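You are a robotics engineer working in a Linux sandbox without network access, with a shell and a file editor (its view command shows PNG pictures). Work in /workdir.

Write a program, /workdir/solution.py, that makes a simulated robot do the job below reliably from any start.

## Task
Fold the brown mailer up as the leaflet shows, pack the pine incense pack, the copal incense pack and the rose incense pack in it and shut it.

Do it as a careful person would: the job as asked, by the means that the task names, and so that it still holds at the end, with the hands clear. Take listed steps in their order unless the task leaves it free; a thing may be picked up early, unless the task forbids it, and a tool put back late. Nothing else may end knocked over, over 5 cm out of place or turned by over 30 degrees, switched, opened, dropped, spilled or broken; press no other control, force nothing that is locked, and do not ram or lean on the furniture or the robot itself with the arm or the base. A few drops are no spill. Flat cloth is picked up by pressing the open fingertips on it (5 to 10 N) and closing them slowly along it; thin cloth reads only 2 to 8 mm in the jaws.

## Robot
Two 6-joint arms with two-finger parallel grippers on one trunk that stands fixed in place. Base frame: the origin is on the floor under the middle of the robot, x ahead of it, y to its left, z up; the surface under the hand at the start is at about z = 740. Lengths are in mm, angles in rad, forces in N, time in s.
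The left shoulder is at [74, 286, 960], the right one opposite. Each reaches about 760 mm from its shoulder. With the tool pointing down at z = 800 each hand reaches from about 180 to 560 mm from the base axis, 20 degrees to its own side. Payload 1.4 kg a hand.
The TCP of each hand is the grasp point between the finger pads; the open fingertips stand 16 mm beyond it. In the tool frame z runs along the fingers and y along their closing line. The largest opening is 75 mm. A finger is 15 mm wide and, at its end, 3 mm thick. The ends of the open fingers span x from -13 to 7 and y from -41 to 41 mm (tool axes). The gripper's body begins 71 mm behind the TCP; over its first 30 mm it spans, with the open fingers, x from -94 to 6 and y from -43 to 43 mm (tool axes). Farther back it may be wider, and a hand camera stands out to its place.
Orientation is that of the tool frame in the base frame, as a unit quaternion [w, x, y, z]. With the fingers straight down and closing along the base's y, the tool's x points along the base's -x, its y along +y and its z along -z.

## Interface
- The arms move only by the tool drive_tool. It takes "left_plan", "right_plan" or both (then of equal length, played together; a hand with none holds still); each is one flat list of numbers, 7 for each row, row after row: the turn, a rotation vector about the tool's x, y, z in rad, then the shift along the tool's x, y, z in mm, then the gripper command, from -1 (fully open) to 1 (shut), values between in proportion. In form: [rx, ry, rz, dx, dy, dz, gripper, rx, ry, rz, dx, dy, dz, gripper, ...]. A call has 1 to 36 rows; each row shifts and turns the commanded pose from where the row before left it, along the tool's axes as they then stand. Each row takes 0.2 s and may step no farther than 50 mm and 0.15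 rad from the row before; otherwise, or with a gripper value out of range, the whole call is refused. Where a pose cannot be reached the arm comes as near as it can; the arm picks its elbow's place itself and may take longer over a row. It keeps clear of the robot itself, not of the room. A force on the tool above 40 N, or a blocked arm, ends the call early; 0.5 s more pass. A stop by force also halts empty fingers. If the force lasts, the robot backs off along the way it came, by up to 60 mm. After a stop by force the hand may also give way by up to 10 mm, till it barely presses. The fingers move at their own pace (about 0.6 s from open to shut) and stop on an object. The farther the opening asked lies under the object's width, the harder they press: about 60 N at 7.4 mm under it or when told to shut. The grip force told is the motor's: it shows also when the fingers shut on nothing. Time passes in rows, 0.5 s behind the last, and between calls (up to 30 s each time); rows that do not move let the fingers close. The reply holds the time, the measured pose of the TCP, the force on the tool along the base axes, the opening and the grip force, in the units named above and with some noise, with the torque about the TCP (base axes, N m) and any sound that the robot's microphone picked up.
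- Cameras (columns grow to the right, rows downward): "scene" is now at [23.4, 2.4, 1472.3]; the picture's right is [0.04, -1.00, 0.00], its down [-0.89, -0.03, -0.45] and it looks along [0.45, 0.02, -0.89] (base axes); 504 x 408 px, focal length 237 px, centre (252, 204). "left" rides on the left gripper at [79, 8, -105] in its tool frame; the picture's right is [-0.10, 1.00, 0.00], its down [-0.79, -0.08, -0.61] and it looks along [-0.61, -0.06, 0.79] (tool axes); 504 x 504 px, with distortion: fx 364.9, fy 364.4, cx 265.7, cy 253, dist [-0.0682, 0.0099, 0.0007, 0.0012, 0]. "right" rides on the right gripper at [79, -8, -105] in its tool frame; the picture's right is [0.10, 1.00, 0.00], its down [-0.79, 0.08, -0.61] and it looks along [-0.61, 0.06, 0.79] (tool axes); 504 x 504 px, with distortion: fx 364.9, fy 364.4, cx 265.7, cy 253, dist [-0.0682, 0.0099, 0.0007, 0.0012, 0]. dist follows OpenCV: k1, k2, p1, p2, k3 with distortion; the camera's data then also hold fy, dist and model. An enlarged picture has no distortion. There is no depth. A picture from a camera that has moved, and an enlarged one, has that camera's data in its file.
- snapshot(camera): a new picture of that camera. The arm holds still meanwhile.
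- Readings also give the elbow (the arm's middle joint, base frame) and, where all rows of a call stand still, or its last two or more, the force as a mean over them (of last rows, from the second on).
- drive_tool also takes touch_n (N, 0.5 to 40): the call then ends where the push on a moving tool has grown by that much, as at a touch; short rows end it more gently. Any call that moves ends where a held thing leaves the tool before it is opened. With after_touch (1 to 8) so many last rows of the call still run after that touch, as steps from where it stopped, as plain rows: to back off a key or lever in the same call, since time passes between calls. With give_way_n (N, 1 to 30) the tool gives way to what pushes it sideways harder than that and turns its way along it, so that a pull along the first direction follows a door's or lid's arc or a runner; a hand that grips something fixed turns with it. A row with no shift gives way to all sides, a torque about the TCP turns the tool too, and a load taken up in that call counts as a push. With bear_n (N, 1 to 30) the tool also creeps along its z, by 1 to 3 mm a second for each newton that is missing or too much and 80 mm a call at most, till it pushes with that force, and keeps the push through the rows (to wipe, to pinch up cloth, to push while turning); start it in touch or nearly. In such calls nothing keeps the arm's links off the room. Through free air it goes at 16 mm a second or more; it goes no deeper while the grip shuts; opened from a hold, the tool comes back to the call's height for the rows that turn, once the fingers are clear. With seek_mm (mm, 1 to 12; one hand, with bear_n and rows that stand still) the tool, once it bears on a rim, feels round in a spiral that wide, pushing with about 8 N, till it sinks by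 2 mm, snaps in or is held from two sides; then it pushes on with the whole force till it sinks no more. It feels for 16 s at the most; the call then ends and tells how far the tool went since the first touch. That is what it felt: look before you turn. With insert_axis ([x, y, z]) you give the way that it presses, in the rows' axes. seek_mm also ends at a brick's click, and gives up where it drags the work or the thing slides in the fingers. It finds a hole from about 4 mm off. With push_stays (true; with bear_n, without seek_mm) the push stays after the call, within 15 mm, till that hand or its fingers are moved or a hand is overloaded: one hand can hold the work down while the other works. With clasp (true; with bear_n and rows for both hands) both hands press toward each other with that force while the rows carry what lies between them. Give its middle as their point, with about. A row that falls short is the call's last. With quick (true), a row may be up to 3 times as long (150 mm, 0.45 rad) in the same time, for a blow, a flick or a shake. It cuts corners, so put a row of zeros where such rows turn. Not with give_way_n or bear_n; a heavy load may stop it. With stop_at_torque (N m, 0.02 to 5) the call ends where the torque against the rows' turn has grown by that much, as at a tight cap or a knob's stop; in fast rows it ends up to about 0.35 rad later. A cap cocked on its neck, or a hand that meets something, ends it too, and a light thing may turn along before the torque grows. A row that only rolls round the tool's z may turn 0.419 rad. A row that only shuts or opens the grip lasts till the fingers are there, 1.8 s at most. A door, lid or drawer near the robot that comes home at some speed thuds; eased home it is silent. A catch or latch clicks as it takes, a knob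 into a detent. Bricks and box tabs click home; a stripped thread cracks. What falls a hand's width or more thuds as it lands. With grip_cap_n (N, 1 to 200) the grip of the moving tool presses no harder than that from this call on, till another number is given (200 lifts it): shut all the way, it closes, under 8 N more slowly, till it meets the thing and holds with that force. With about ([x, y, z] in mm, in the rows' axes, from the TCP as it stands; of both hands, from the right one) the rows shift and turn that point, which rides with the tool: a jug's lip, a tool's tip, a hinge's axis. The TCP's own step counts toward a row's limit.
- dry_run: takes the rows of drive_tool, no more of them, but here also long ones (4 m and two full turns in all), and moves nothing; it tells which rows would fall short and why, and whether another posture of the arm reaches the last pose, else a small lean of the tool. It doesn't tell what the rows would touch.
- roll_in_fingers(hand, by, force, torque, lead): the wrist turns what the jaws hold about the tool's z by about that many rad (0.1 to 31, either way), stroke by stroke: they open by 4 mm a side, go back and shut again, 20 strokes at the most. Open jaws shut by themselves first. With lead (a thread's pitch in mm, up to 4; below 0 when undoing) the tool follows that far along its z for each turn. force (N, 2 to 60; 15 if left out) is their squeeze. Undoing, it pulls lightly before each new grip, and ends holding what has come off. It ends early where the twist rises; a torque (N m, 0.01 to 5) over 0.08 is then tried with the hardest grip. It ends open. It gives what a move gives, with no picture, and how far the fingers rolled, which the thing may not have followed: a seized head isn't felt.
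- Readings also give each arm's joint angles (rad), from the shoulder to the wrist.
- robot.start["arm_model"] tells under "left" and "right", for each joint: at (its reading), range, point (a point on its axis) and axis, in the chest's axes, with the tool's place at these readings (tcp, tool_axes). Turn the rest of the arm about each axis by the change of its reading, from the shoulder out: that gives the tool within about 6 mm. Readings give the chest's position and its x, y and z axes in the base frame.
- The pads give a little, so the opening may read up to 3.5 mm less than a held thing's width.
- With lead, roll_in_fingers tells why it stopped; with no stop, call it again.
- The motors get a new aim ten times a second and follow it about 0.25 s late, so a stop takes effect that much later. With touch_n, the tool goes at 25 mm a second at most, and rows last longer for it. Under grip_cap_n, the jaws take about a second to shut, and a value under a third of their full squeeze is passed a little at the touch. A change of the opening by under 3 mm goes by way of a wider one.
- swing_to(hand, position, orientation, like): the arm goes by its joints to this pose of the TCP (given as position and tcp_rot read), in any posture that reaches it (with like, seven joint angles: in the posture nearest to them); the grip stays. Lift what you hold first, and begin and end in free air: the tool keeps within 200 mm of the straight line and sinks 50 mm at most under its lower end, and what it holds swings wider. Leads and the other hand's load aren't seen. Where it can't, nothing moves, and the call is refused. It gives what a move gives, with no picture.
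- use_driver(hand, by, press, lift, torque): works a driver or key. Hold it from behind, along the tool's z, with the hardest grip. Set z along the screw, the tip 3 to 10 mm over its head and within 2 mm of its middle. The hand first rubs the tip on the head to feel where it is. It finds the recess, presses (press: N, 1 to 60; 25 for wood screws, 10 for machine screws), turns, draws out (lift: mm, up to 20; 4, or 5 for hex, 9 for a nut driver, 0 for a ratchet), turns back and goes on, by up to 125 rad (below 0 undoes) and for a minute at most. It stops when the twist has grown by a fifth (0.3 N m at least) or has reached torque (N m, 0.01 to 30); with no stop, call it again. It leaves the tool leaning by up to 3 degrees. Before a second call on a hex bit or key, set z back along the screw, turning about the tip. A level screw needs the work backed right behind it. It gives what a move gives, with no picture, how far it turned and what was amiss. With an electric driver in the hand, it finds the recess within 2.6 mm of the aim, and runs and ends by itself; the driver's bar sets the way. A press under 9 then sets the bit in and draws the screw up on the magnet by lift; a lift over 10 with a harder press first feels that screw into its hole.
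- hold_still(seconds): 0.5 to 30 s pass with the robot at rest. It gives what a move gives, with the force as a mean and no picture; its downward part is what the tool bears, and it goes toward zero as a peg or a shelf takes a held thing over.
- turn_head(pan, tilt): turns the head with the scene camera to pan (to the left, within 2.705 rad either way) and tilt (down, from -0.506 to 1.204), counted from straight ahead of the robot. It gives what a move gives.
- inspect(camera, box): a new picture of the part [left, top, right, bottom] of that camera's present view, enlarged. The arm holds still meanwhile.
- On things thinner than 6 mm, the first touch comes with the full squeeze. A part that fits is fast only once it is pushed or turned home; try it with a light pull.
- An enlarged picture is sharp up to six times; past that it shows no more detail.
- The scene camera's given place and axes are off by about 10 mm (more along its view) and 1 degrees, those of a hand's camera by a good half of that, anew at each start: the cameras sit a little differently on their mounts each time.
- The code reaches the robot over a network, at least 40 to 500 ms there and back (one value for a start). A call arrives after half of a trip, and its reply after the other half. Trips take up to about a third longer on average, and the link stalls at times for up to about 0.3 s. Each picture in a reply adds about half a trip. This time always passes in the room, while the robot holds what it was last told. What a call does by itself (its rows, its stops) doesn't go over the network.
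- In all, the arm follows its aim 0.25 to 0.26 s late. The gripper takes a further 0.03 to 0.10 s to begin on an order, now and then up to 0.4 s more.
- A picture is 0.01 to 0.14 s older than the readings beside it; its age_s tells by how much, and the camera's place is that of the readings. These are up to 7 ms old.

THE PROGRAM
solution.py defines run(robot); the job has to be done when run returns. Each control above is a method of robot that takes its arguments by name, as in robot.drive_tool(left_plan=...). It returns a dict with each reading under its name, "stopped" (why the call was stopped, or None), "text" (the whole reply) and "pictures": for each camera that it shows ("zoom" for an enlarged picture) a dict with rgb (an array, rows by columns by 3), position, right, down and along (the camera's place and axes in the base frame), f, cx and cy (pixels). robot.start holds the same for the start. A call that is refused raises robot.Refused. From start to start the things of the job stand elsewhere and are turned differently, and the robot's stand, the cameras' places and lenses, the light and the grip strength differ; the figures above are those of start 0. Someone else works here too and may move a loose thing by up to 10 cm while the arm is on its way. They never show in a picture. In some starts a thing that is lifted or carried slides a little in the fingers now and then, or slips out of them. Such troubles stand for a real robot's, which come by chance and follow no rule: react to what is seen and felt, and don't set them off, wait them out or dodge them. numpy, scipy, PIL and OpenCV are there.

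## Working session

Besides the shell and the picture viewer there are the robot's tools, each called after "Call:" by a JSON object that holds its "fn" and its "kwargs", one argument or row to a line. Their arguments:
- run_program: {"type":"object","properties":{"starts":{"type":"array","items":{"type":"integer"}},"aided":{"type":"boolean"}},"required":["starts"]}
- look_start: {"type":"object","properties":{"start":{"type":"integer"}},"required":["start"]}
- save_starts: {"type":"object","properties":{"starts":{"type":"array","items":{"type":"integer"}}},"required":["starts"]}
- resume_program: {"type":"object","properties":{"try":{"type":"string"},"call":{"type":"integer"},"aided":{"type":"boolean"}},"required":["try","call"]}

Start 0 reads:
time: 0.0
left_position: [266.5, 61.1, 997.8]
left_tcp_rot: [0.0, 0.001, 1.0, -0.002]
left_force: [0.4, 0.8, 1.2]
left_ft_torque: [-0.02, 0.01, 0.03]
left_opening: 75.0
left_grasp_force: 0.1
left_joint angles: [0.761, 0.286, 0.0, 1.426, 1.428, 1.569, 0.759]
left_elbow: [128.9, 234.9, 1213.0]
right_position: [360.5, -271.0, 951.7]
right_tcp_rot: [0.002, -0.001, 1.0, 0.002]
right_force: [0.4, 0.3, -0.1]
right_ft_torque: [0.02, -0.02, -0.01]
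right_opening: 75.0
right_grasp_force: 0.0
right_joint angles: [0.082, 0.283, 0.0, 1.613, 1.243, 1.567, 0.08]
right_elbow: [153.1, -291.9, 1213.0]
chest position: [-0.1, 0.2, 960.1]
chest axes: [[1.0, 0.0, 0.0], [0.0, 1.0, 0.0], [0.0, 0.0, 1.0]]
head pan, tilt: [0.035, 1.107]
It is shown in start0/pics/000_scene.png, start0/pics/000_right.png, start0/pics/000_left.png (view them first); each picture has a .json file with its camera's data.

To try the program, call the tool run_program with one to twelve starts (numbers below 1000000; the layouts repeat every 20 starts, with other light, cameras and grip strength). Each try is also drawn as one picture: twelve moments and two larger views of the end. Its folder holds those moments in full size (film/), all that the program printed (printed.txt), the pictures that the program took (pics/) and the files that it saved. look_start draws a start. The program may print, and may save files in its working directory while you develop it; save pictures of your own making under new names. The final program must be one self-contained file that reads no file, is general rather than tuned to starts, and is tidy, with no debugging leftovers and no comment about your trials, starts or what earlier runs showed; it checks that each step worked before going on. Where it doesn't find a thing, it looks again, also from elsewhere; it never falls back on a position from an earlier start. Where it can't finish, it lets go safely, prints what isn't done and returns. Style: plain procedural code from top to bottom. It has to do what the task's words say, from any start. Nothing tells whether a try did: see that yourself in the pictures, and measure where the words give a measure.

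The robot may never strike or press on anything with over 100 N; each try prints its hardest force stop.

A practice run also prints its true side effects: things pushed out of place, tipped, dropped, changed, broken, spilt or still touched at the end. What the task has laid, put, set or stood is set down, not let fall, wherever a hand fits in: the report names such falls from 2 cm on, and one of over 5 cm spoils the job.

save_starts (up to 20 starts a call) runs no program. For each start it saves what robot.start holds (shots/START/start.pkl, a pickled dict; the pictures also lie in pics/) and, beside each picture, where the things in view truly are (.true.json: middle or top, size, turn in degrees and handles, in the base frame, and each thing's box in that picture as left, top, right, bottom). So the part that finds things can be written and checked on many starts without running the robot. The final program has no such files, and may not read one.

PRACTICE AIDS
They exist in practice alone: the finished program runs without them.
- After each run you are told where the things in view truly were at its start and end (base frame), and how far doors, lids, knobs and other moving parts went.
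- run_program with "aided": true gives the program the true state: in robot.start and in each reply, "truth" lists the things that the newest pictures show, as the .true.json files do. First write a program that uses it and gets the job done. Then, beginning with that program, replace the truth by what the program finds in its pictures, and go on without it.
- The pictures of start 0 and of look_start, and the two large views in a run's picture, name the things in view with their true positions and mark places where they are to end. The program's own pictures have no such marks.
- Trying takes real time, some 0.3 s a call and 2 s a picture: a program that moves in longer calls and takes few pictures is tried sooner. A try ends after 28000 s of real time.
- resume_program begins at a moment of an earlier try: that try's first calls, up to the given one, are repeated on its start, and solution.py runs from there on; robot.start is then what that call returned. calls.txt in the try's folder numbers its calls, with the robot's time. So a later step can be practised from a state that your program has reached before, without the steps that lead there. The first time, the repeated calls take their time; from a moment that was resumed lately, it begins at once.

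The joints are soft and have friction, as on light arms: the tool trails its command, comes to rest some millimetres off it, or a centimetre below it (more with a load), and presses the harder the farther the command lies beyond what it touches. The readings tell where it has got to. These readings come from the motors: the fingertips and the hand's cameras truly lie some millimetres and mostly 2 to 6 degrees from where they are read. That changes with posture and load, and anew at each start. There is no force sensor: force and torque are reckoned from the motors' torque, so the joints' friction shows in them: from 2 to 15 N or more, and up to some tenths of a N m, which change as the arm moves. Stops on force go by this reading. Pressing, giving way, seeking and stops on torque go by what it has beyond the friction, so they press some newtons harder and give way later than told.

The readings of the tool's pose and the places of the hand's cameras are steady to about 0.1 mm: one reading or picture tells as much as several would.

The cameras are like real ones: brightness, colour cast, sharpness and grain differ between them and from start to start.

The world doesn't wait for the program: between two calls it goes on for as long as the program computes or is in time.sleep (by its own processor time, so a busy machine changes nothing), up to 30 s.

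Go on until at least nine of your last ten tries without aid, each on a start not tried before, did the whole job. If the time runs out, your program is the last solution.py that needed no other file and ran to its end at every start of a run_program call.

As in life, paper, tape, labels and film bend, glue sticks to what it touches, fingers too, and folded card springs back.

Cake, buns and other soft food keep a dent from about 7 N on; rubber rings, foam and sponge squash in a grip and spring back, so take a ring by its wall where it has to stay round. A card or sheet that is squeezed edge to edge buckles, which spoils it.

```bash
cd /workdir; ls -laR . | head -50; cat start0/pics/*.json; nproc; free -g; python3 --version
```

```text
.:
total 16
drwxr-xr-x  4 agent agent 4096 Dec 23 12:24 .
drwxr-xr-x 22 root  root  4096 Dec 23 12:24 ..
drwxr-xr-x  2 agent agent 4096 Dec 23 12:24 pics
drwxr-xr-x  3 agent agent 4096 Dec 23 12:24 start0

./pics:
total 8
drwxr-xr-x 2 agent agent 4096 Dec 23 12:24 .
drwxr-xr-x 4 agent agent 4096 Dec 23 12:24 ..

./start0:
total 12
drwxr-xr-x 3 agent agent 4096 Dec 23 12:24 .
drwxr-xr-x 4 agent agent 4096 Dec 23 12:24 ..
drwxr-xr-x 2 agent agent 4096 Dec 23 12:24 pics

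./start0/pics:
total 1040
drwxr-xr-x 2 agent agent   4096 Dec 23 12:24 .
drwxr-xr-x 3 agent agent   4096 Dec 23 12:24 ..
-rw-r--r-- 1 agent agent    274 Jan  1  1970 000_left.json
-rw-r--r-- 1 agent agent 381552 Jan  1  1970 000_left.png
-rw-r--r-- 1 agent agent    274 Jan  1  1970 000_right.json
-rw-r--r-- 1 agent agent 350340 Jan  1  1970 000_right.png
-rw-r--r-- 1 agent agent    191 Jan  1  1970 000_scene.json
-rw-r--r-- 1 agent agent 304224 Jan  1  1970 000_scene.png
{"position": [187.3, 70.5, 1102.5], "right": [0.0999, 0.995, -0.0038], "down": [0.7865, -0.0767, 0.6127], "along": [0.6094, -0.0642, -0.7902], "f": 364.9, "cx": 265.7, "cy": 253.0, "fy": 364.4, "dist": [-0.0682, 0.0099, 0.0007, 0.0012, 0], "model": "radial", "age_s": 0.036}{"position": [281.3, -279.7, 1056.2], "right": [-0.0977, 0.9952, 0.0031], "down": [0.7857, 0.0752, 0.614], "along": [0.6108, 0.0624, -0.7893], "f": 364.9, "cx": 265.7, "cy": 253.0, "fy": 364.4, "dist": [-0.0682, 0.0099, 0.0007, 0.0012, 0], "model": "radial", "age_s": 0.019}{"position": [23.4, 2.4, 1472.3], "right": [0.0355, -0.9994, 0.0], "down": [-0.8935, -0.0317, -0.448], "along": [0.4477, 0.0159, -0.894], "f": 237.4, "cx": 252.0, "cy": 204.0, "age_s": 0.019}2
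               total        used        free      shared  buff/cache   available
Mem:               3           0           3           0           0           3
Swap:              0           0           0
Python 3.13.15
```

View /workdir/start0/pics/000_scene.png

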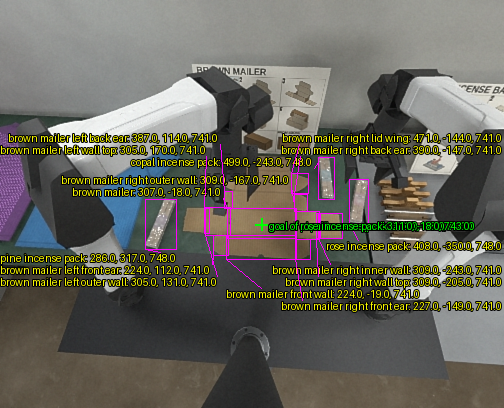

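View /workdir/start0/pics/000_right.png

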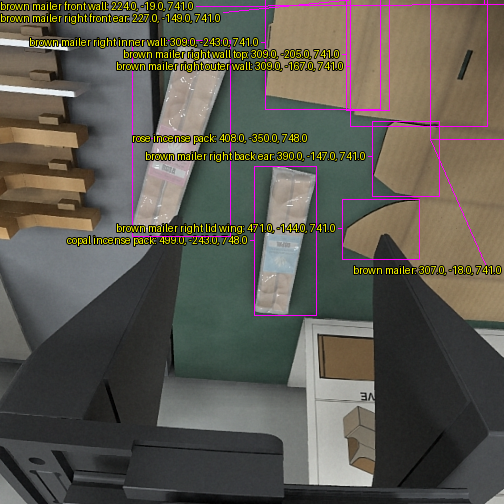

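View /workdir/start0/pics/000_left.png

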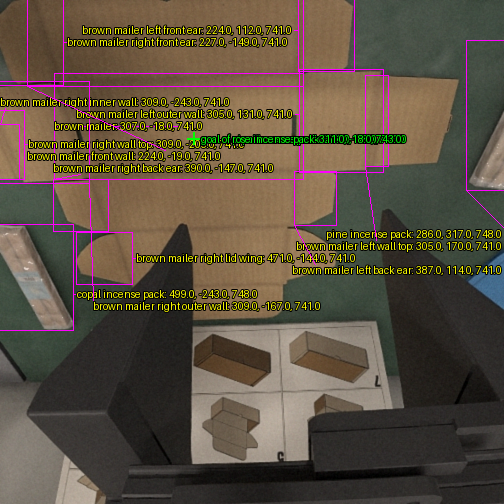

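Call:
{"fn": "save_starts", "kwargs": {
  "starts": [0,1,2,3,4,5,6,7,8,9,10,11,12,13,14,15,16,17,18,19]
}}

```text
shots/0: start.pkl, pics/000_scene.true.json, pics/000_right.true.json, pics/000_left.true.json
shots/1: start.pkl, pics/000_scene.true.json, pics/000_right.true.json, pics/000_left.true.json
shots/2: start.pkl, pics/000_scene.true.json, pics/000_right.true.json, pics/000_left.true.json
shots/3: start.pkl, pics/000_scene.true.json, pics/000_right.true.json, pics/000_left.true.json
shots/4: start.pkl, pics/000_scene.true.json, pics/000_right.true.json, pics/000_left.true.json
shots/5: start.pkl, pics/000_scene.true.json, pics/000_right.true.json, pics/000_left.true.json
shots/6: start.pkl, pics/000_scene.true.json, pics/000_right.true.json, pics/000_left.true.json
shots/7: start.pkl, pics/000_scene.true.json, pics/000_right.true.json, pics/000_left.true.json
shots/8: start.pkl, pics/000_scene.true.json, pics/000_right.true.json, pics/000_left.true.json
shots/9: start.pkl, pics/000_scene.true.json, pics/000_right.true.json, pics/000_left.true.json
shots/10: start.pkl, pics/000_scene.true.json, pics/000_right.true.json, pics/000_left.true.json
shots/11: start.pkl, pics/000_scene.true.json, pics/000_right.true.json, pics/000_left.true.json
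shots/12: start.pkl, pics/000_scene.true.json, pics/000_right.true.json, pics/000_left.true.json
shots/13: start.pkl, pics/000_scene.true.json, pics/000_right.true.json, pics/000_left.true.json
shots/14: start.pkl, pics/000_scene.true.json, pics/000_right.true.json, pics/000_left.true.json
shots/15: start.pkl, pics/000_scene.true.json, pics/000_right.true.json, pics/000_left.true.json
shots/16: start.pkl, pics/000_scene.true.json, pics/000_right.true.json, pics/000_left.true.json
shots/17: start.pkl, pics/000_scene.true.json, pics/000_right.true.json, pics/000_left.true.json
shots/18: start.pkl, pics/000_scene.true.json, pics/000_right.true.json, pics/000_left.true.json
shots/19: start.pkl, pics/000_scene.true.json, pics/000_right.true.json, pics/000_left.true.json
```

Call:
{"fn": "look_start", "kwargs": {
  "start": 1
}}

```text
time: 0.0
left_position: [307.1, 133.6, 951.4]
left_tcp_rot: [0.004, 0.001, 1.0, 0.0]
left_force: [-0.2, 0.5, 0.6]
left_ft_torque: [0.0, -0.03, -0.03]
left_opening: 75.0
left_grasp_force: 0.1
left_joint angles: [0.522, 0.241, 0.0, 1.667, 1.229, 1.574, 0.52]
left_elbow: [132.0, 259.0, 1216.0]
right_position: [323.5, -83.9, 951.2]
right_tcp_rot: [0.002, -0.002, 1.0, -0.001]
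right_force: [0.1, -0.1, -0.4]
right_ft_torque: [-0.03, -0.01, 0.02]
right_opening: 75.0
right_grasp_force: 0.1
right_joint angles: [0.614, 0.401, 0.0, 1.454, 1.285, 1.574, 0.611]
right_elbow: [161.0, -229.0, 1202.9]
chest position: [-0.1, -0.1, 960.1]
chest axes: [[1.0, 0.0, 0.0], [0.0, 1.0, 0.0], [0.0, 0.0, 1.0]]
head pan, tilt: [0.23, 1.124]
pictures: runs/002_start1/pics/000_scene.png, runs/002_start1/pics/000_right.png, runs/002_start1/pics/000_left.png
```

```bash
cd /workdir; cat shots/0/pics/000_scene.true.json; echo; ls shots/0 shots/0/pics runs runs/*; python3 -c "
import pickle
d=pickle.load(open('shots/0/start.pkl','rb'))
for k,v in d.items():
    if k=='pictures':
        for c,p in v.items(): print(c,{a:(b if a!='rgb' else b.shape) for a,b in p.items()})
    else: print(k,v)
"; pip list 2>/dev/null
```

```text
{"time_s": 0.0, "things": [{"name": "brown mailer", "centre": [307.0, -18.0, 741.0], "size": [226.0, 95.0, 3.0], "yaw": -89.0, "tilt": 0, "foot_top_z": [740.0, 743.0], "box": [227, 208, 296, 238]}, {"name": "pine incense pack", "centre": [286.0, 317.0, 748.0], "size": [36.0, 172.0, 16.0], "yaw": -98.0, "tilt": 0, "foot_top_z": [740.0, 756.0], "box": [145, 199, 176, 249]}, {"name": "brown mailer inside", "top": [311.0, -18.0, 743.0], "size": [182.0, 68.0], "yaw": -89.0}, {"name": "copal incense pack", "centre": [499.0, -243.0, 748.0], "size": [36.0, 172.0, 16.0], "yaw": -89.0, "tilt": 0, "foot_top_z": [740.0, 756.0], "box": [318, 157, 334, 199]}, {"name": "rose incense pack", "centre": [408.0, -350.0, 748.0], "size": [36.0, 172.0, 16.0], "yaw": 74.0, "tilt": 0, "foot_top_z": [740.0, 756.0], "box": [349, 179, 368, 223]}, {"name": "brown mailer right inner wall", "centre": [309.0, -243.0, 741.0], "handles": [[310.0, -271.0, 741.0]], "moves": "turns", "axis":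 [-1.0, -0.01, 0.0], "pivot": [309.0, -209.0, 741.0], "now": -0.0, "shut_open": [90.0, 0.0], "box": [318, 213, 342, 238]}, {"name": "brown mailer right wall top", "centre": [309.0, -205.0, 741.0], "moves": "turns", "axis": [-1.0, -0.01, 0.0], "pivot": [309.0, -202.0, 741.0], "now": -0.0, "shut_open": [90.0, 0.0], "box": [316, 213, 320, 238]}, {"name": "brown mailer right outer wall", "centre": [309.0, -167.0, 741.0], "moves": "turns", "axis": [-1.0, -0.01, 0.0], "pivot": [308.0, -131.0, 741.0], "now": -0.0, "shut_open": [90.0, 0.0], "box": [295, 211, 319, 239]}, {"name": "brown mailer right back ear", "centre": [390.0, -147.0, 741.0], "handles": [[386.0, -162.0, 741.0]], "moves": "turns", "axis": [-1.0, -0.01, 0.0], "pivot": [392.0, -127.0, 741.0], "now": 0.0, "shut_open": [90.0, 0.0], "box": [294, 194, 307, 211]}, {"name": "brown mailer left front ear", "centre": [224.0, 112.0, 741.0], "handles": [[227.0, 127.0, 741.0]], "moves": "turns", "axis": [1.0, 0.01, 0.0], "pivot": [222.0, 91.0, 741.0], "now": -0.0, "shut_open": [90.0, 0.0], "box": [213, 235, 228, 255]}, {"name": "brown mailer left outer wall", "centre": [305.0, 131.0, 741.0], "moves": "turns", "axis": [1.0, 0.01, 0.0], "pivot": [306.0, 96.0, 741.0], "now": -0.0, "shut_open": [90.0, 0.0], "box": [205, 207, 230, 235]}, {"name": "brown mailer right lid wing", "centre": [471.0, -144.0, 741.0], "handles": [[480.0, -172.0, 741.0]], "moves": "turns", "axis": [-1.0, -0.01, 0.0], "pivot": [471.0, -118.0, 741.0], "now": 0.0, "shut_open": [90.0, 0.0], "box": [291, 173, 308, 193]}, {"name": "brown mailer front wall", "centre": [224.0, -19.0, 741.0], "moves": "turns", "axis": [-0.01, 1.0, 0.0], "pivot": [259.0, -18.0, 741.0], "now": -0.0, "shut_open": [90.0, 0.0], "box": [226, 235, 296, 259]}, {"name": "brown mailer right front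 ear", "centre": [227.0, -149.0, 741.0], "handles": [[231.0, -164.0, 741.0]], "moves": "turns", "axis": [-1.0, -0.01, 0.0], "pivot": [224.0, -128.0, 741.0], "now": -0.0, "shut_open": [90.0, 0.0], "box": [295, 239, 310, 259]}, {"name": "brown mailer left wall top", "centre": [305.0, 170.0, 741.0], "moves": "turns", "axis": [1.0, 0.01, 0.0], "pivot": [305.0, 167.0, 741.0], "now": -0.0, "shut_open": [90.0, 0.0], "box": [204, 208, 209, 233]}, {"name": "brown mailer left back ear", "centre": [387.0, 114.0, 741.0], "handles": [[383.0, 129.0, 741.0]], "moves": "turns", "axis": [1.0, 0.01, 0.0], "pivot": [389.0, 93.0, 741.0], "now": 0.0, "shut_open": [90.0, 0.0], "box": [224, 191, 232, 208]}]}
runs:
002_start1

runs/002_start1:
pics

shots/0:
pics
start.pkl

shots/0/pics:
000_left.json
000_left.png
000_left.true.json
000_right.json
000_right.png
000_right.true.json
000_scene.json
000_scene.png
000_scene.true.json
stopped None
text time: 0.0
left_position: [266.5, 61.1, 997.8]
left_tcp_rot: [0.0, 0.001, 1.0, -0.002]
left_force: [0.4, 0.8, 1.2]
left_ft_torque: [-0.02, 0.01, 0.03]
left_opening: 75.0
left_grasp_force: 0.1
left_joint angles: [0.761, 0.286, 0.0, 1.426, 1.428, 1.569, 0.759]
left_elbow: [128.9, 234.9, 1213.0]
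right_position: [360.5, -271.0, 951.7]
right_tcp_rot: [0.002, -0.001, 1.0, 0.002]
right_force: [0.4, 0.3, -0.1]
right_ft_torque: [0.02, -0.02, -0.01]
right_opening: 75.0
right_grasp_force: 0.0
right_joint angles: [0.082, 0.283, 0.0, 1.613, 1.243, 1.567, 0.08]
right_elbow: [153.1, -291.9, 1213.0]
chest position: [-0.1, 0.2, 960.1]
chest axes: [[1.0, 0.0, 0.0], [0.0, 1.0, 0.0], [0.0, 0.0, 1.0]]
head pan, tilt: [0.035, 1.107]
time 0.0
left_position [266.5, 61.1, 997.8]
left_tcp_rot [0.0, 0.001, 1.0, -0.002]
left_force [0.4, 0.8, 1.2]
left_ft_torque [-0.02, 0.01, 0.03]
left_opening 75.0
left_grasp_force 0.1
left_joint angles [0.761, 0.286, 0.0, 1.426, 1.428, 1.569, 0.759]
left_elbow [128.9, 234.9, 1213.0]
right_position [360.5, -271.0, 951.7]
right_tcp_rot [0.002, -0.001, 1.0, 0.002]
right_force [0.4, 0.3, -0.1]
right_ft_torque [0.02, -0.02, -0.01]
right_opening 75.0
right_grasp_force 0.0
right_joint angles [0.082, 0.283, 0.0, 1.613, 1.243, 1.567, 0.08]
right_elbow [153.1, -291.9, 1213.0]
chest position [-0.1, 0.2, 960.1]
chest axes [[1.0, 0.0, 0.0], [0.0, 1.0, 0.0], [0.0, 0.0, 1.0]]
head pan, tilt [0.035, 1.107]
scene {'position': array([  23.4,    2.4, 1472.3]), 'right': array([ 0.0355, -0.9994,  0.    ]), 'down': array([-0.8935, -0.0317, -0.448 ]), 'along': array([ 0.4477,  0.0159, -0.894 ]), 'f': 237.4, 'cx': 252.0, 'cy': 204.0, 'age_s': 0.019, 'rgb': (408, 504, 3)}
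right {'position': array([ 281.3, -279.7, 1056.2]), 'right': array([-0.0977,  0.9952,  0.0031]), 'down': array([0.7857, 0.0752, 0.614 ]), 'along': array([ 0.6108,  0.0624, -0.7893]), 'f': 364.9, 'cx': 265.7, 'cy': 253.0, 'fy': 364.4, 'dist': array([-0.0682,  0.0099,  0.0007,  0.0012,  0.    ]), 'model': 'radial', 'age_s': 0.019, 'rgb': (504, 504, 3)}
left {'position': array([ 187.3,   70.5, 1102.5]), 'right': array([ 0.0999,  0.995 , -0.0038]), 'down': array([ 0.7865, -0.0767,  0.6127]), 'along': array([ 0.6094, -0.0642, -0.7902]), 'f': 364.9, 'cx': 265.7, 'cy': 253.0, 'fy': 364.4, 'dist': array([-0.0682,  0.0099,  0.0007,  0.0012,  0.    ]), 'model': 'radial', 'age_s': 0.036, 'rgb': (504, 504, 3)}
arm_model {'left': {'at': [0.76131, 0.28676, 0.0, 1.42524, 1.42716, 1.56923, 0.75974], 'range': [[-2.58309, 3.01942], [-1.53589, 2.05949], [0.0, 0.0], [0.03491, 3.05433], [-1.53589, 1.53589], [0.03491, 3.10669], [-2.05949, 2.05949]], 'point': [[60.0, 300.0, -40.9], [74.5, 286.2, 0.0], [74.5, 286.2, 0.0], [128.5, 234.7, 253.2], [310.2, 61.5, 278.2], [339.0, 34.2, 204.3], [310.4, 61.3, 168.9]], 'axis': [[0.0, 0.0, -1.0], [0.6899, 0.7239, 0.0], [0.0, 0.0, 0.0], [0.6899, 0.7239, 0.0], [0.6899, 0.7239, 0.0], [0.7239, -0.6899, 0.0025], [-0.0008, 0.0029, 1.0]], 'slides': [False, False, False, False, False, False, False], 'tcp': [266.5, 61.0, 37.8], 'tool_axes': [[-1.0, 0.0016, -0.0008], [0.0016, 1.0, -0.0029], [0.0008, -0.0029, -1.0]]}, 'right': {'at': [0.08203, 0.28327, 0.0, 1.61303, 1.24215, 1.56696, 0.08098], 'range': [[-2.58309, 3.01942], [-1.53589, 2.05949], [0.0, 0.0], [0.03491, 3.05433], [-1.53589, 1.53589], [0.03491, 3.10669], [-2.05949, 2.05949]], 'point': [[60.0, -300.0, -40.9], [79.9, -298.3, 0.0], [79.9, -298.3, 0.0], [153.5, -292.3, 253.5], [403.9, -271.7, 232.0], [443.5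, -268.5, 158.1], [404.3, -271.6, 122.7]], 'axis': [[0.0, 0.0, 1.0], [-0.0819, 0.9966, 0.0], [0.0, 0.0, 0.0], [-0.0819, 0.9966, 0.0], [-0.0819, 0.9966, 0.0], [-0.9966, -0.0819, -0.003], [0.0027, 0.004, -1.0]], 'slides': [False, False, False, False, False, False, False], 'tcp': [360.6, -271.1, -8.4], 'tool_axes': [[-1.0, -0.001, -0.0027], [-0.001, 1.0, 0.004], [0.0027, 0.004, -1.0]]}}
```

View /workdir/runs/002_start1/pics/000_scene.png

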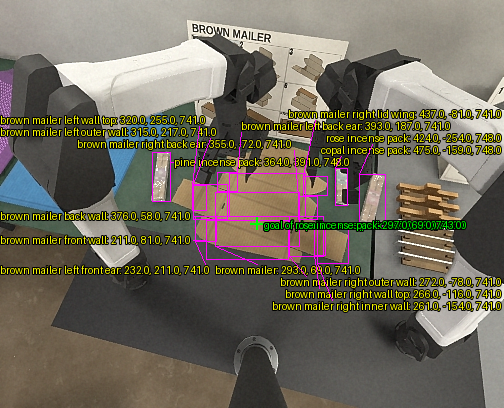

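```bash
cd /workdir; cat > tab.py <<'E'
import json,glob,pickle
for s in range(20):
    T={}
    for c in ['scene','left','right']:
        for t in json.load(open(f'shots/{s}/pics/000_{c}.true.json'))['things']: T[t['name']]=t
    d=pickle.load(open(f'shots/{s}/start.pkl','rb'))
    print(s, d['left_position'], d['right_position'], d['head pan, tilt'], d['chest position'])
    for n,t in T.items():
        if 'moves' not in t: print('    ',n,t.get('centre',t.get('top')),t['size'],t['yaw'])
E
python3 tab.py; python3 -m pip list 2>/dev/null; python3 -c "import cv2,scipy,numpy;print(cv2.__version__,scipy.__version__,numpy.__version__)"; python3 -c "import matplotlib"; python3 -c "import mujoco"; which gcc g++ cc
```

```text
0 [266.5, 61.1, 997.8] [360.5, -271.0, 951.7] [0.035, 1.107] [-0.1, 0.2, 960.1]
     brown mailer [307.0, -18.0, 741.0] [226.0, 95.0, 3.0] -89.0
     pine incense pack [286.0, 317.0, 748.0] [36.0, 172.0, 16.0] -98.0
     brown mailer inside [311.0, -18.0, 743.0] [182.0, 68.0] -89.0
     copal incense pack [499.0, -243.0, 748.0] [36.0, 172.0, 16.0] -89.0
     rose incense pack [408.0, -350.0, 748.0] [36.0, 172.0, 16.0] 74.0
1 [307.1, 133.6, 951.4] [323.5, -83.9, 951.2] [0.23, 1.124] [-0.1, -0.1, 960.1]
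     brown mailer [293.0, 69.0, 741.0] [226.0, 95.0, 3.0] -98.0
     pine incense pack [364.0, 391.0, 748.0] [36.0, 172.0, 16.0] -75.0
     brown mailer inside [297.0, 69.0, 743.0] [182.0, 68.0] -98.0
     copal incense pack [475.0, -159.0, 748.0] [36.0, 172.0, 16.0] -84.0
     rose incense pack [424.0, -254.0, 748.0] [36.0, 172.0, 16.0] 80.0
2 [270.5, 46.3, 993.4] [345.8, -295.4, 951.9] [0.075, 1.157] [-0.0, -0.0, 959.8]
     brown mailer [278.0, -76.0, 741.0] [226.0, 95.0, 3.0] -118.0
     pine incense pack [237.0, 232.0, 748.0] [36.0, 172.0, 16.0] -112.0
     brown mailer inside [282.0, -78.0, 743.0] [182.0, 68.0] -118.0
     copal incense pack [495.0, -312.0, 748.0] [36.0, 172.0, 16.0] 92.0
     rose incense pack [464.0, -369.0, 748.0] [36.0, 172.0, 16.0] -91.0
3 [346.8, 493.7, 949.7] [375.3, -245.4, 951.2] [0.003, 1.044] [-0.1, -0.0, 960.1]
     brown mailer [362.0, -10.0, 741.0] [226.0, 95.0, 3.0] -93.0
     pine incense pack [450.0, 313.0, 748.0] [36.0, 172.0, 16.0] -72.0
     brown mailer inside [366.0, -10.0, 743.0] [182.0, 68.0] -93.0
     copal incense pack [530.0, -226.0, 748.0] [36.0, 172.0, 16.0] -79.0
     rose incense pack [392.0, -311.0, 748.0] [36.0, 172.0, 16.0] -89.0
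     mould wall [315.0, -455.0, 763.0] [180.0, 4.0, 30.0] -90.0
4.12.0 1.16.1 2.3.5Traceback (most recent call last):
  File "/workdir/tab.py", line 9, in <module>
    if 'moves' not in t: print('    ',n,t.get('centre',t.get('top')),t['size'],t['yaw'])
                                                                     ~^^^^^^^^
KeyError: 'size'
Traceback (most recent call last):
  File "<string>", line 1, in <module>
    import matplotlib
ModuleNotFoundError: No module named 'matplotlib'
which: no gcc in (/usr/local/sbin:/usr/local/bin:/usr/sbin:/usr/bin:/sbin:/bin)
which: no g++ in (/usr/local/sbin:/usr/local/bin:/usr/sbin:/usr/bin:/sbin:/bin)
which: no cc in (/usr/local/sbin:/usr/local/bin:/usr/sbin:/usr/bin:/sbin:/bin)
```

```bash
cd /workdir; python3 -c "
from PIL import Image
import numpy as np
ims=[Image.open(f'shots/{s}/pics/000_scene.png').convert('RGB').crop((0,20,504,320)) for s in range(20)]
W=Image.new('RGB',(504*4,300*5))
for i,m in enumerate(ims): W.paste(m,((i%4)*504,(i//4)*300))
W.save('pics/all_scene.png')
"
```

```text
(no output)
```

View /workdir/pics/all_scene.png

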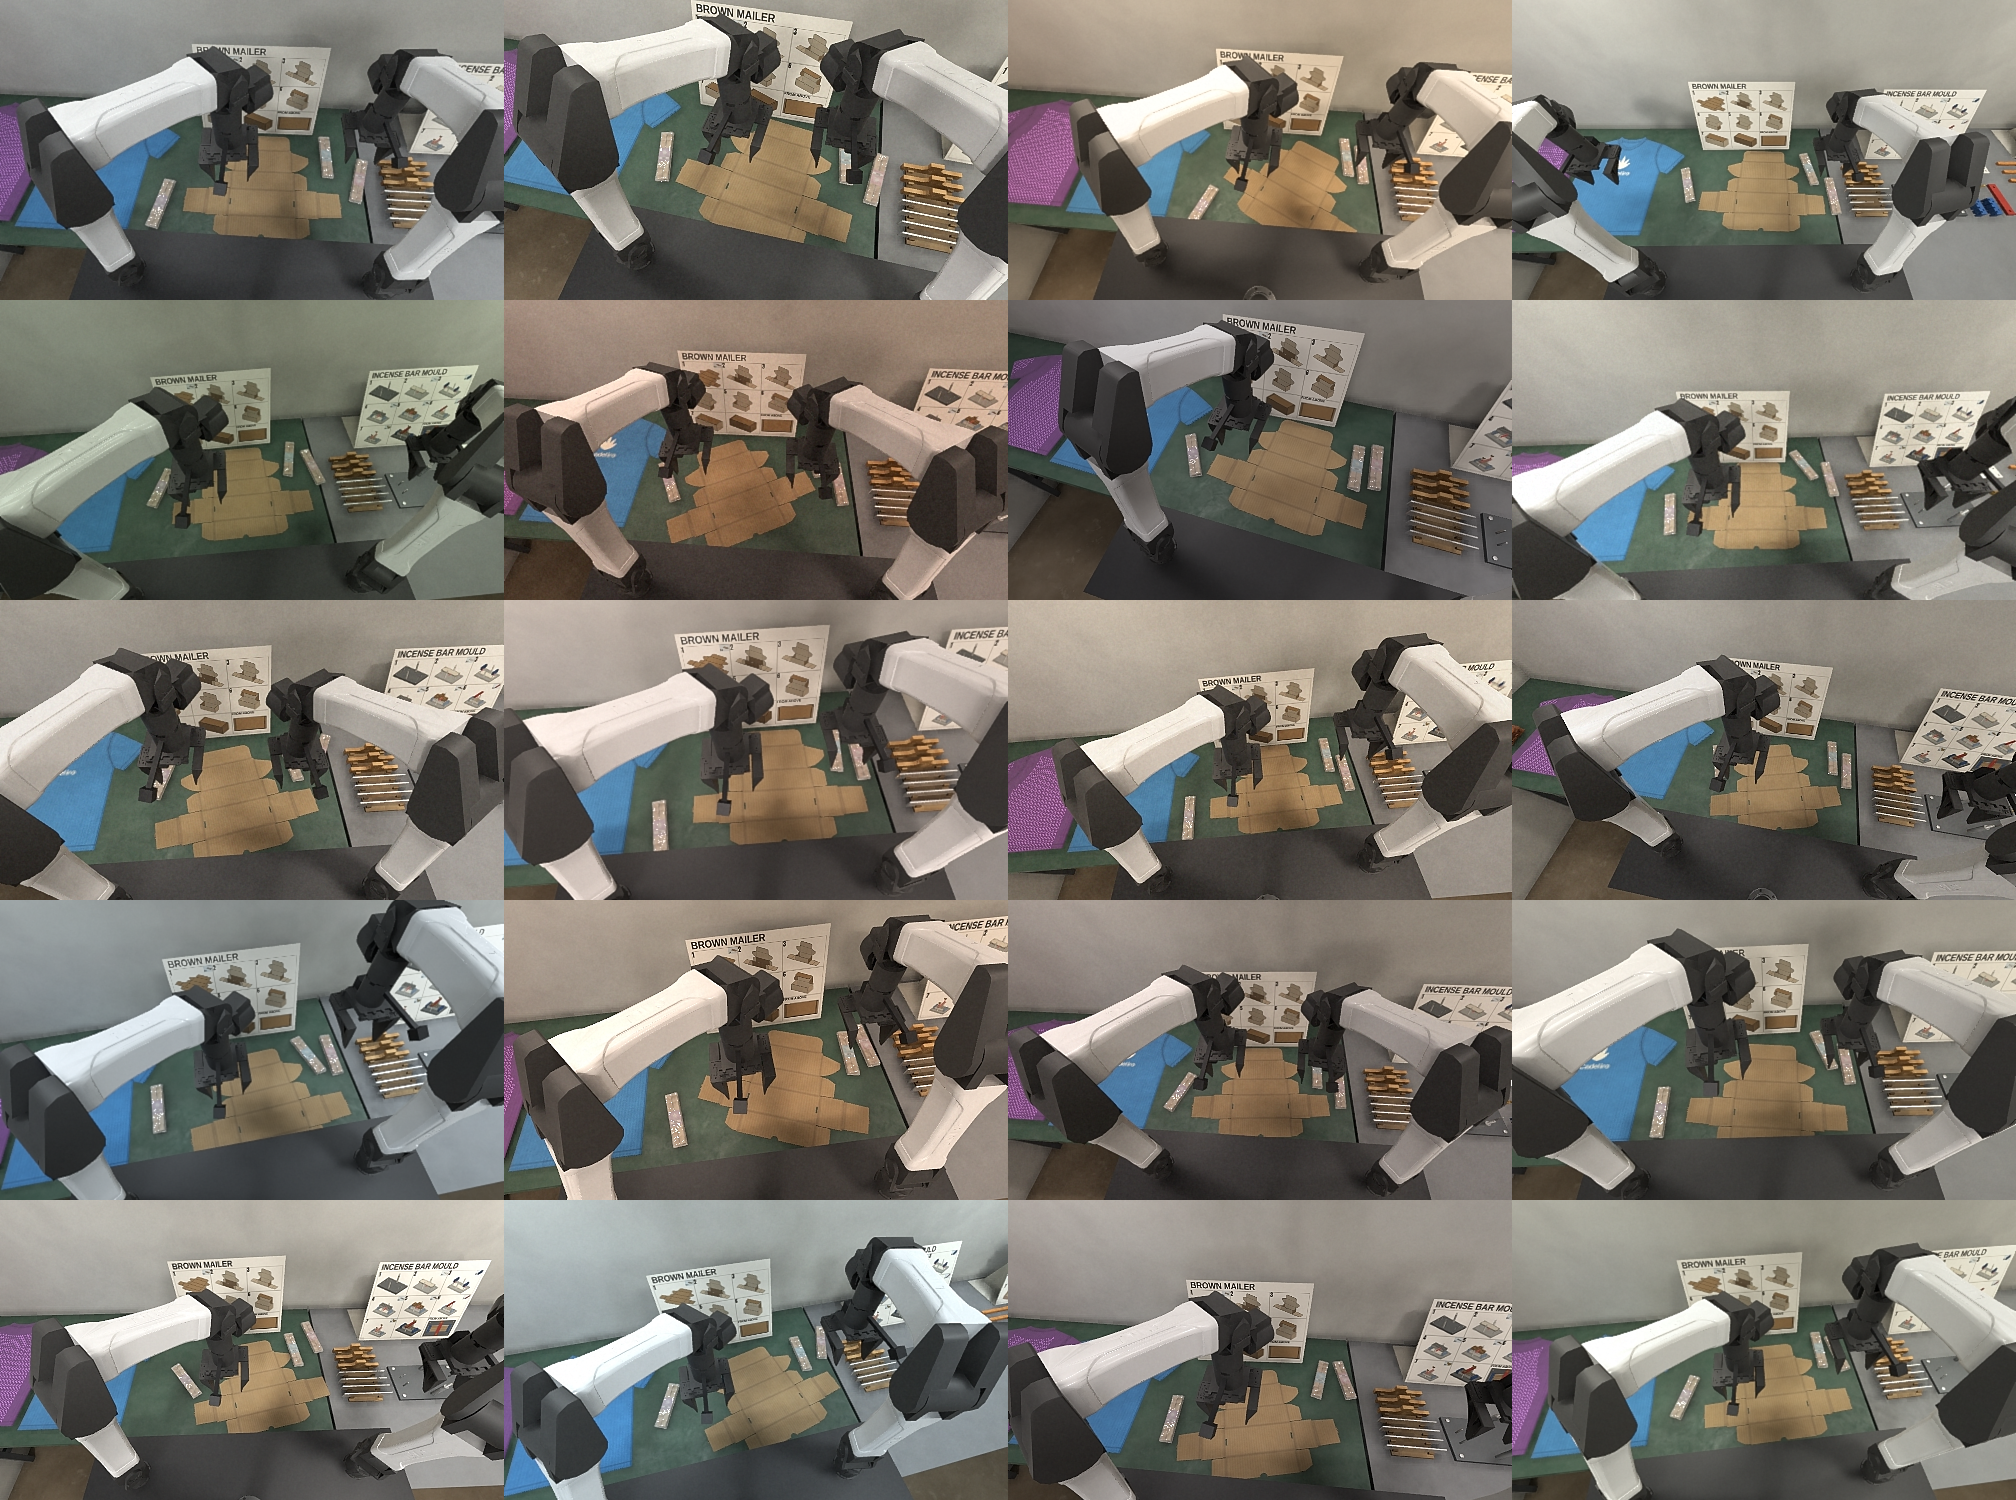

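```bash
cd /workdir; cat > tab.py <<'E'
import json,glob,pickle
for s in range(20):
    T={}
    for c in ['scene','left','right']:
        for t in json.load(open(f'shots/{s}/pics/000_{c}.true.json'))['things']: T[t['name']]=t
    d=pickle.load(open(f'shots/{s}/start.pkl','rb'))
    o=f"{s:2d} "
    for n in ['brown mailer','pine incense pack','copal incense pack','rose incense pack']:
        t=T.get(n)
        o+= f" {n[:5]} {[int(x) for x in t['centre']]} {t['yaw']:.0f}" if t else ' -'
    print(o, [int(x) for x in d['left_position']],[int(x) for x in d['right_position']], d['pictures']['scene']['f'])
E
python3 tab.py
cat > solution.py <<'E'
import numpy as np
def run(robot):
    print([k for k in dir(robot) if not k.startswith('_')])
    r=robot.swing_to(hand='right',position=[300,-480,1000],orientation=[0,0,1,0])
    print(r['text'])
    r=robot.snapshot(camera='scene')
    r=robot.inspect(camera='scene',box=[175,75,295,155])
    print(r['text'])
    r=robot.inspect(camera='scene',box=[180,80,240,125])
    r=robot.inspect(camera='scene',box=[230,80,290,125])
    r=robot.inspect(camera='scene',box=[180,110,240,155])
    r=robot.inspect(camera='scene',box=[230,110,290,155])
    r=robot.inspect(camera='scene',box=[180,140,330,240])
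    print({k:v for k,v in r['pictures']['zoom'].items() if k!='rgb'}, r['pictures']['zoom']['rgb'].shape)
E
```

```text
 0  brown [307, -18, 741] -89 pine  [286, 317, 748] -98 copal [499, -243, 748] -89 rose  [408, -350, 748] 74 [266, 61, 997] [360, -271, 951] 237.4
 1  brown [293, 69, 741] -98 pine  [364, 391, 748] -75 copal [475, -159, 748] -84 rose  [424, -254, 748] 80 [307, 133, 951] [323, -83, 951] 261.8
 2  brown [278, -76, 741] -118 pine  [237, 232, 748] -112 copal [495, -312, 748] 92 rose  [464, -369, 748] -91 [270, 46, 993] [345, -295, 951] 208.5
 3  brown [362, -10, 741] -93 pine  [450, 313, 748] -72 copal [530, -226, 748] -79 rose  [392, -311, 748] -89 [346, 493, 949] [375, -245, 951] 194.7
 4  brown [353, -4, 741] -89 pine  [460, 311, 748] -107 copal [556, -210, 748] -102 rose  [509, -299, 748] 102 [255, 94, 1019] [309, -546, 951] 218.0
 5  brown [337, 71, 741] -64 pine  [410, 349, 748] -62 copal [548, -174, 748] -74 rose  [443, -265, 748] -85 [339, 200, 951] [314, -108, 951] 232.9
 6  brown [357, 61, 741] -95 pine  [392, 395, 748] -60 copal [500, -152, 748] -90 rose  [519, -214, 748] -89 [343, 198, 951] [346, -501, 951] 243.5
 7  brown [365, 4, 741] -93 pine  [396, 336, 748] -79 copal [611, -210, 748] -64 rose  [531, -310, 748] 91 [253, 99, 1014] [251, -476, 1012] 210.4
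 8  brown [307, 23, 741] -80 pine  [469, 274, 748] -106 copal [509, -173, 748] -78 rose  [535, -290, 748] 65 [301, 146, 1006] [306, -131, 951] 243.0
 9  brown [303, -95, 741] -90 pine  [250, 259, 748] -83 copal [486, -298, 748] -96 rose  [450, -368, 748] -91 [271, 32, 951] [316, -236, 951] 253.9
10  brown [315, -61, 741] -88 pine  [275, 279, 748] -88 copal [514, -308, 748] -92 rose  [418, -365, 748] -91 [269, 48, 981] [320, -276, 1015] 195.7
11  brown [309, 12, 741] -75 pine  [444, 289, 748] -70 copal [556, -207, 748] -87 rose  [500, -268, 748] -91 [248, 112, 1022] [252, -475, 975] 193.0
12  brown [238, -99, 741] -86 pine  [351, 266, 748] -86 copal [463, -284, 748] -71 rose  [450, -368, 748] -91 [272, 25, 952] [316, -317, 1021] 230.0
13  brown [332, -113, 741] -110 pine  [321, 211, 748] -79 copal [483, -364, 748] -94 rose  [507, -431, 748] 93 [271, -6, 978] [378, -320, 951] 254.2
14  brown [305, 37, 741] -86 pine  [347, 356, 748] -111 copal [481, -186, 748] -91 rose  [399, -271, 748] -93 [299, 143, 998] [309, -121, 951] 204.7
15  brown [265, -24, 741] -95 pine  [282, 323, 748] -89 copal [509, -244, 748] -74 rose  [450, -318, 748] -91 [261, 75, 1017] [324, -223, 951] 227.5
16  brown [318, -62, 741] -79 pine  [409, 241, 748] -53 copal [547, -207, 748] -81 rose  [613, -298, 748] 102 [267, 52, 951] [230, -495, 1002] 205.0
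17  brown [315, -191, 741] -76 pine  [414, 185, 748] -110 copal [526, -356, 748] -90 rose  [563, -463, 748] 71 [272, 9, 952] [289, -358, 1023] 226.9
18  brown [314, 29, 741] -79 pine  [361, 328, 748] -89 copal [570, -182, 748] -103 rose  [576, -272, 748] 101 [256, 89, 1001] [260, -467, 1002] 236.3
19  brown [312, -91, 741] -89 pine  [390, 238, 748] -112 copal [543, -291, 748] -92 rose  [519, -360, 748] -81 [273, 22, 952] [293, -263, 1006] 219.6
```

Call:
{"fn": "run_program", "kwargs": {
  "starts": [3]
}}

```text
start 3: the program ran to its end; ended at 2 s after 8 calls; force stops 0; side effects: none; picture: runs/003_start3/film.png
truly, at the start (base frame, mm): brown mailer middle [362.0, -10.0, 741.0], turned -93.0 degrees; pine incense pack middle [450.0, 313.0, 748.0], turned -72.0 degrees; brown mailer inside top [366.0, -10.0, 743.0], turned -93.0 degrees; copal incense pack middle [530.0, -226.0, 748.0], turned -79.0 degrees; rose incense pack middle [392.0, -311.0, 748.0], turned -89.0 degrees; brown mailer right inner wall middle [352.0, -236.0, 741.0], turned to -0.0 degrees (shut 90.0, open 0.0); brown mailer right wall top middle [353.0, -198.0, 741.0], turned to -0.0 degrees (shut 90.0, open 0.0); brown mailer right outer wall middle [355.0, -159.0, 741.0], turned to -0.0 degrees (shut 90.0, open 0.0); brown mailer right back ear middle [437.0, -145.0, 741.0], turned to 0.0 degrees (shut 90.0, open 0.0); brown mailer right front ear middle [275.0, -137.0, 741.0], turned to -0.0 degrees (shut 90.0, open 0.0); brown mailer right lid wing middle [519.0, -145.0, 741.0], turned to 0.0 degrees (shut 90.0, open 0.0); mould wall middle [377.0, -455.0, 763.0], turned -90.0 degrees; blue t-shirt middle [489.0, 640.0, 742.0], its own corners (two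 of the hem, then the upper outer ends) [[229.0, 822.0, 742.0], [229.0, 458.0, 743.0], [616.0, 365.0, 743.0], [616.0, 915.0, 743.0]], the middle of its top edge [713.0, 640.0, 742.0], 100% lying open; mould wall middle [346.0, -455.0, 763.0], turned -90.0 degrees; mould wall middle [408.0, -455.0, 763.0], turned -90.0 degrees; mould wall middle [315.0, -455.0, 763.0], turned -90.0 degrees
truly, at the end (base frame, mm): brown mailer middle [362.0, -10.0, 741.0], turned -93.0 degrees; pine incense pack middle [450.0, 313.0, 748.0], turned -72.0 degrees; brown mailer inside top [366.0, -10.0, 743.0], turned -93.0 degrees; copal incense pack middle [530.0, -226.0, 748.0], turned -79.0 degrees; rose incense pack middle [392.0, -311.0, 748.0], turned -89.0 degrees; mould wall middle [315.0, -455.0, 763.0], turned -90.0 degrees; mould wall middle [346.0, -455.0, 763.0], turned -90.0 degrees; mould wall middle [377.0, -455.0, 763.0], turned -90.0 degrees; mould wall middle [408.0, -455.0, 763.0], turned -90.0 degrees; rammer middle [446.0, -455.0, 771.0], turned -90.0 degrees; parts rack middle [420.0, -455.0, 749.0], turned -90.0 degrees; blue t-shirt middle [489.0, 640.0, 742.0], its own corners (two of the hem, then the upper outer ends) [[229.0, 822.0, 742.0], [229.0, 458.0, 743.0], [616.0, 365.0, 743.0], [616.0, 915.0, 743.0]], the middle of its top edge [713.0, 640.0, 742.0], 100% lying open; rammer middle [486.0, -455.0, 771.0], turned -90.0 degrees; rammer middle [526.0, -455.0, 771.0], turned -90.0 degrees; brown mailer left inner wall middle [372.0, 215.0, 741.0], turned to -0.0 degrees (shut 90.0, open 0.0); brown mailer right inner wall middle [352.0, -236.0, 741.0], turned to -0.0 degrees (shut 90.0, open 0.0)
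truly, parts that move: brown mailer right inner wall turns from 90 (shut) to 0 (open) degrees: -0 at the start, -0 to -0 on the way, -0 at the end; brown mailer right wall top turns from 90 (shut) to 0 (open) degrees: -0 at the start, -0 to -0 on the way, -0 at the end; brown mailer right outer wall turns from 90 (shut) to 0 (open) degrees: -0 at the start, -0 to -0 on the way, -0 at the end; brown mailer right back ear turns from 90 (shut) to 0 (open) degrees: 0 at the start, 0 to 0 on the way, 0 at the end; brown mailer right front ear turns from 90 (shut) to 0 (open) degrees: -0 at the start, -0 to -0 on the way, -0 at the end; brown mailer right lid wing turns from 90 (shut) to 0 (open) degrees: 0 at the start, 0 to 0 on the way, 0 at the end; brown mailer left inner wall turns from 90 (shut) to 0 (open) degrees: -0 at the start, -0 to -0 on the way, -0 at the end
['Refused', 'start']
time: 1.2
left_position: [347.0, 493.5, 949.7]
left_tcp_rot: [0.001, -0.002, 1.0, 0.006]
left_force: [0.5, -0.5, 0.4]
left_ft_torque: [0.0, 0.01, -0.01]
left_opening: 75.1
left_grasp_force: 0.2
left_joint angles: [-0.524, 0.428, 0.0, 1.424, 1.283, 1.581, -0.522]
left_elbow: [172.0, 365.0, 1200.0]
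right_position: [300.9, -480.1, 997.3]
right_tcp_rot: [-0.004, -0.001, 1.0, 0.0]
right_force: [1.3, -0.2, -0.3]
right_ft_torque: [-0.06, -0.02, -0.04]
right_opening: 75.1
right_grasp_force: 0.0
right_joint angles: [-0.56, 0.258, 0.0, 1.466, 1.424, 1.576, -0.562]
right_elbow: [134.0, -346.0, 1215.0]
chest position: [-0.1, -0.0, 960.1]
chest axes: [[1.0, -0.0001, 0.0], [0.0001, 1.0, 0.0], [0.0, 0.0, 1.0]]
head pan, tilt: [0.003, 1.044]
4.20 times; it has an f, cx and cy of its own
{'position': array([2.8500e+01, 2.0000e-01, 1.4768e+03]), 'right': array([ 0.003, -1.   ,  0.   ]), 'down': array([-0.864 , -0.0026, -0.5034]), 'along': array([ 0.5034,  0.0015, -0.864 ]), 'f': 654.3, 'cx': 241.9, 'cy': 251.0, 'age_s': 0.038} (408, 504, 3)
```

```bash
cd /workdir; ls -R runs/003_start3; cat runs/003_start3/calls.txt; python3 -c "
from PIL import Image
import glob
f=sorted(glob.glob('runs/003_start3/pics/*zoom*.png'));print(f)
ims=[Image.open(x).convert('RGB') for x in f]
W=Image.new('RGB',(504*3,408*2))
for i,m in enumerate(ims): W.paste(m,((i%3)*504,(i//3)*408))
W.save('pics/a.png')
"
```

```text
runs/003_start3:
calls.txt
film
film.png
pics
printed.txt
solution.py

runs/003_start3/film:
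00_0s.png
01_0s.png
02_0s.png
03_1s.png
04_1s.png
05_1s.png
06_1s.png
07_1s.png
08_1s.png
09_2s.png
10_2s.png
11_2s.png

runs/003_start3/pics:
000_left.json
000_left.png
000_right.json
000_right.png
000_scene.json
000_scene.png
002_scene.json
002_scene.png
003_zoom.json
003_zoom.png
004_zoom.json
004_zoom.png
005_zoom.json
005_zoom.png
006_zoom.json
006_zoom.png
007_zoom.json
007_zoom.png
008_zoom.json
008_zoom.png
1 1.2 s swing_to
2 1.4 s snapshot
3 1.5 s inspect
4 1.6 s inspect
5 1.8 s inspect
6 1.9 s inspect
7 2.1 s inspect
8 2.2 s inspect
['runs/003_start3/pics/003_zoom.png', 'runs/003_start3/pics/004_zoom.png', 'runs/003_start3/pics/005_zoom.png', 'runs/003_start3/pics/006_zoom.png', 'runs/003_start3/pics/007_zoom.png', 'runs/003_start3/pics/008_zoom.png']
```

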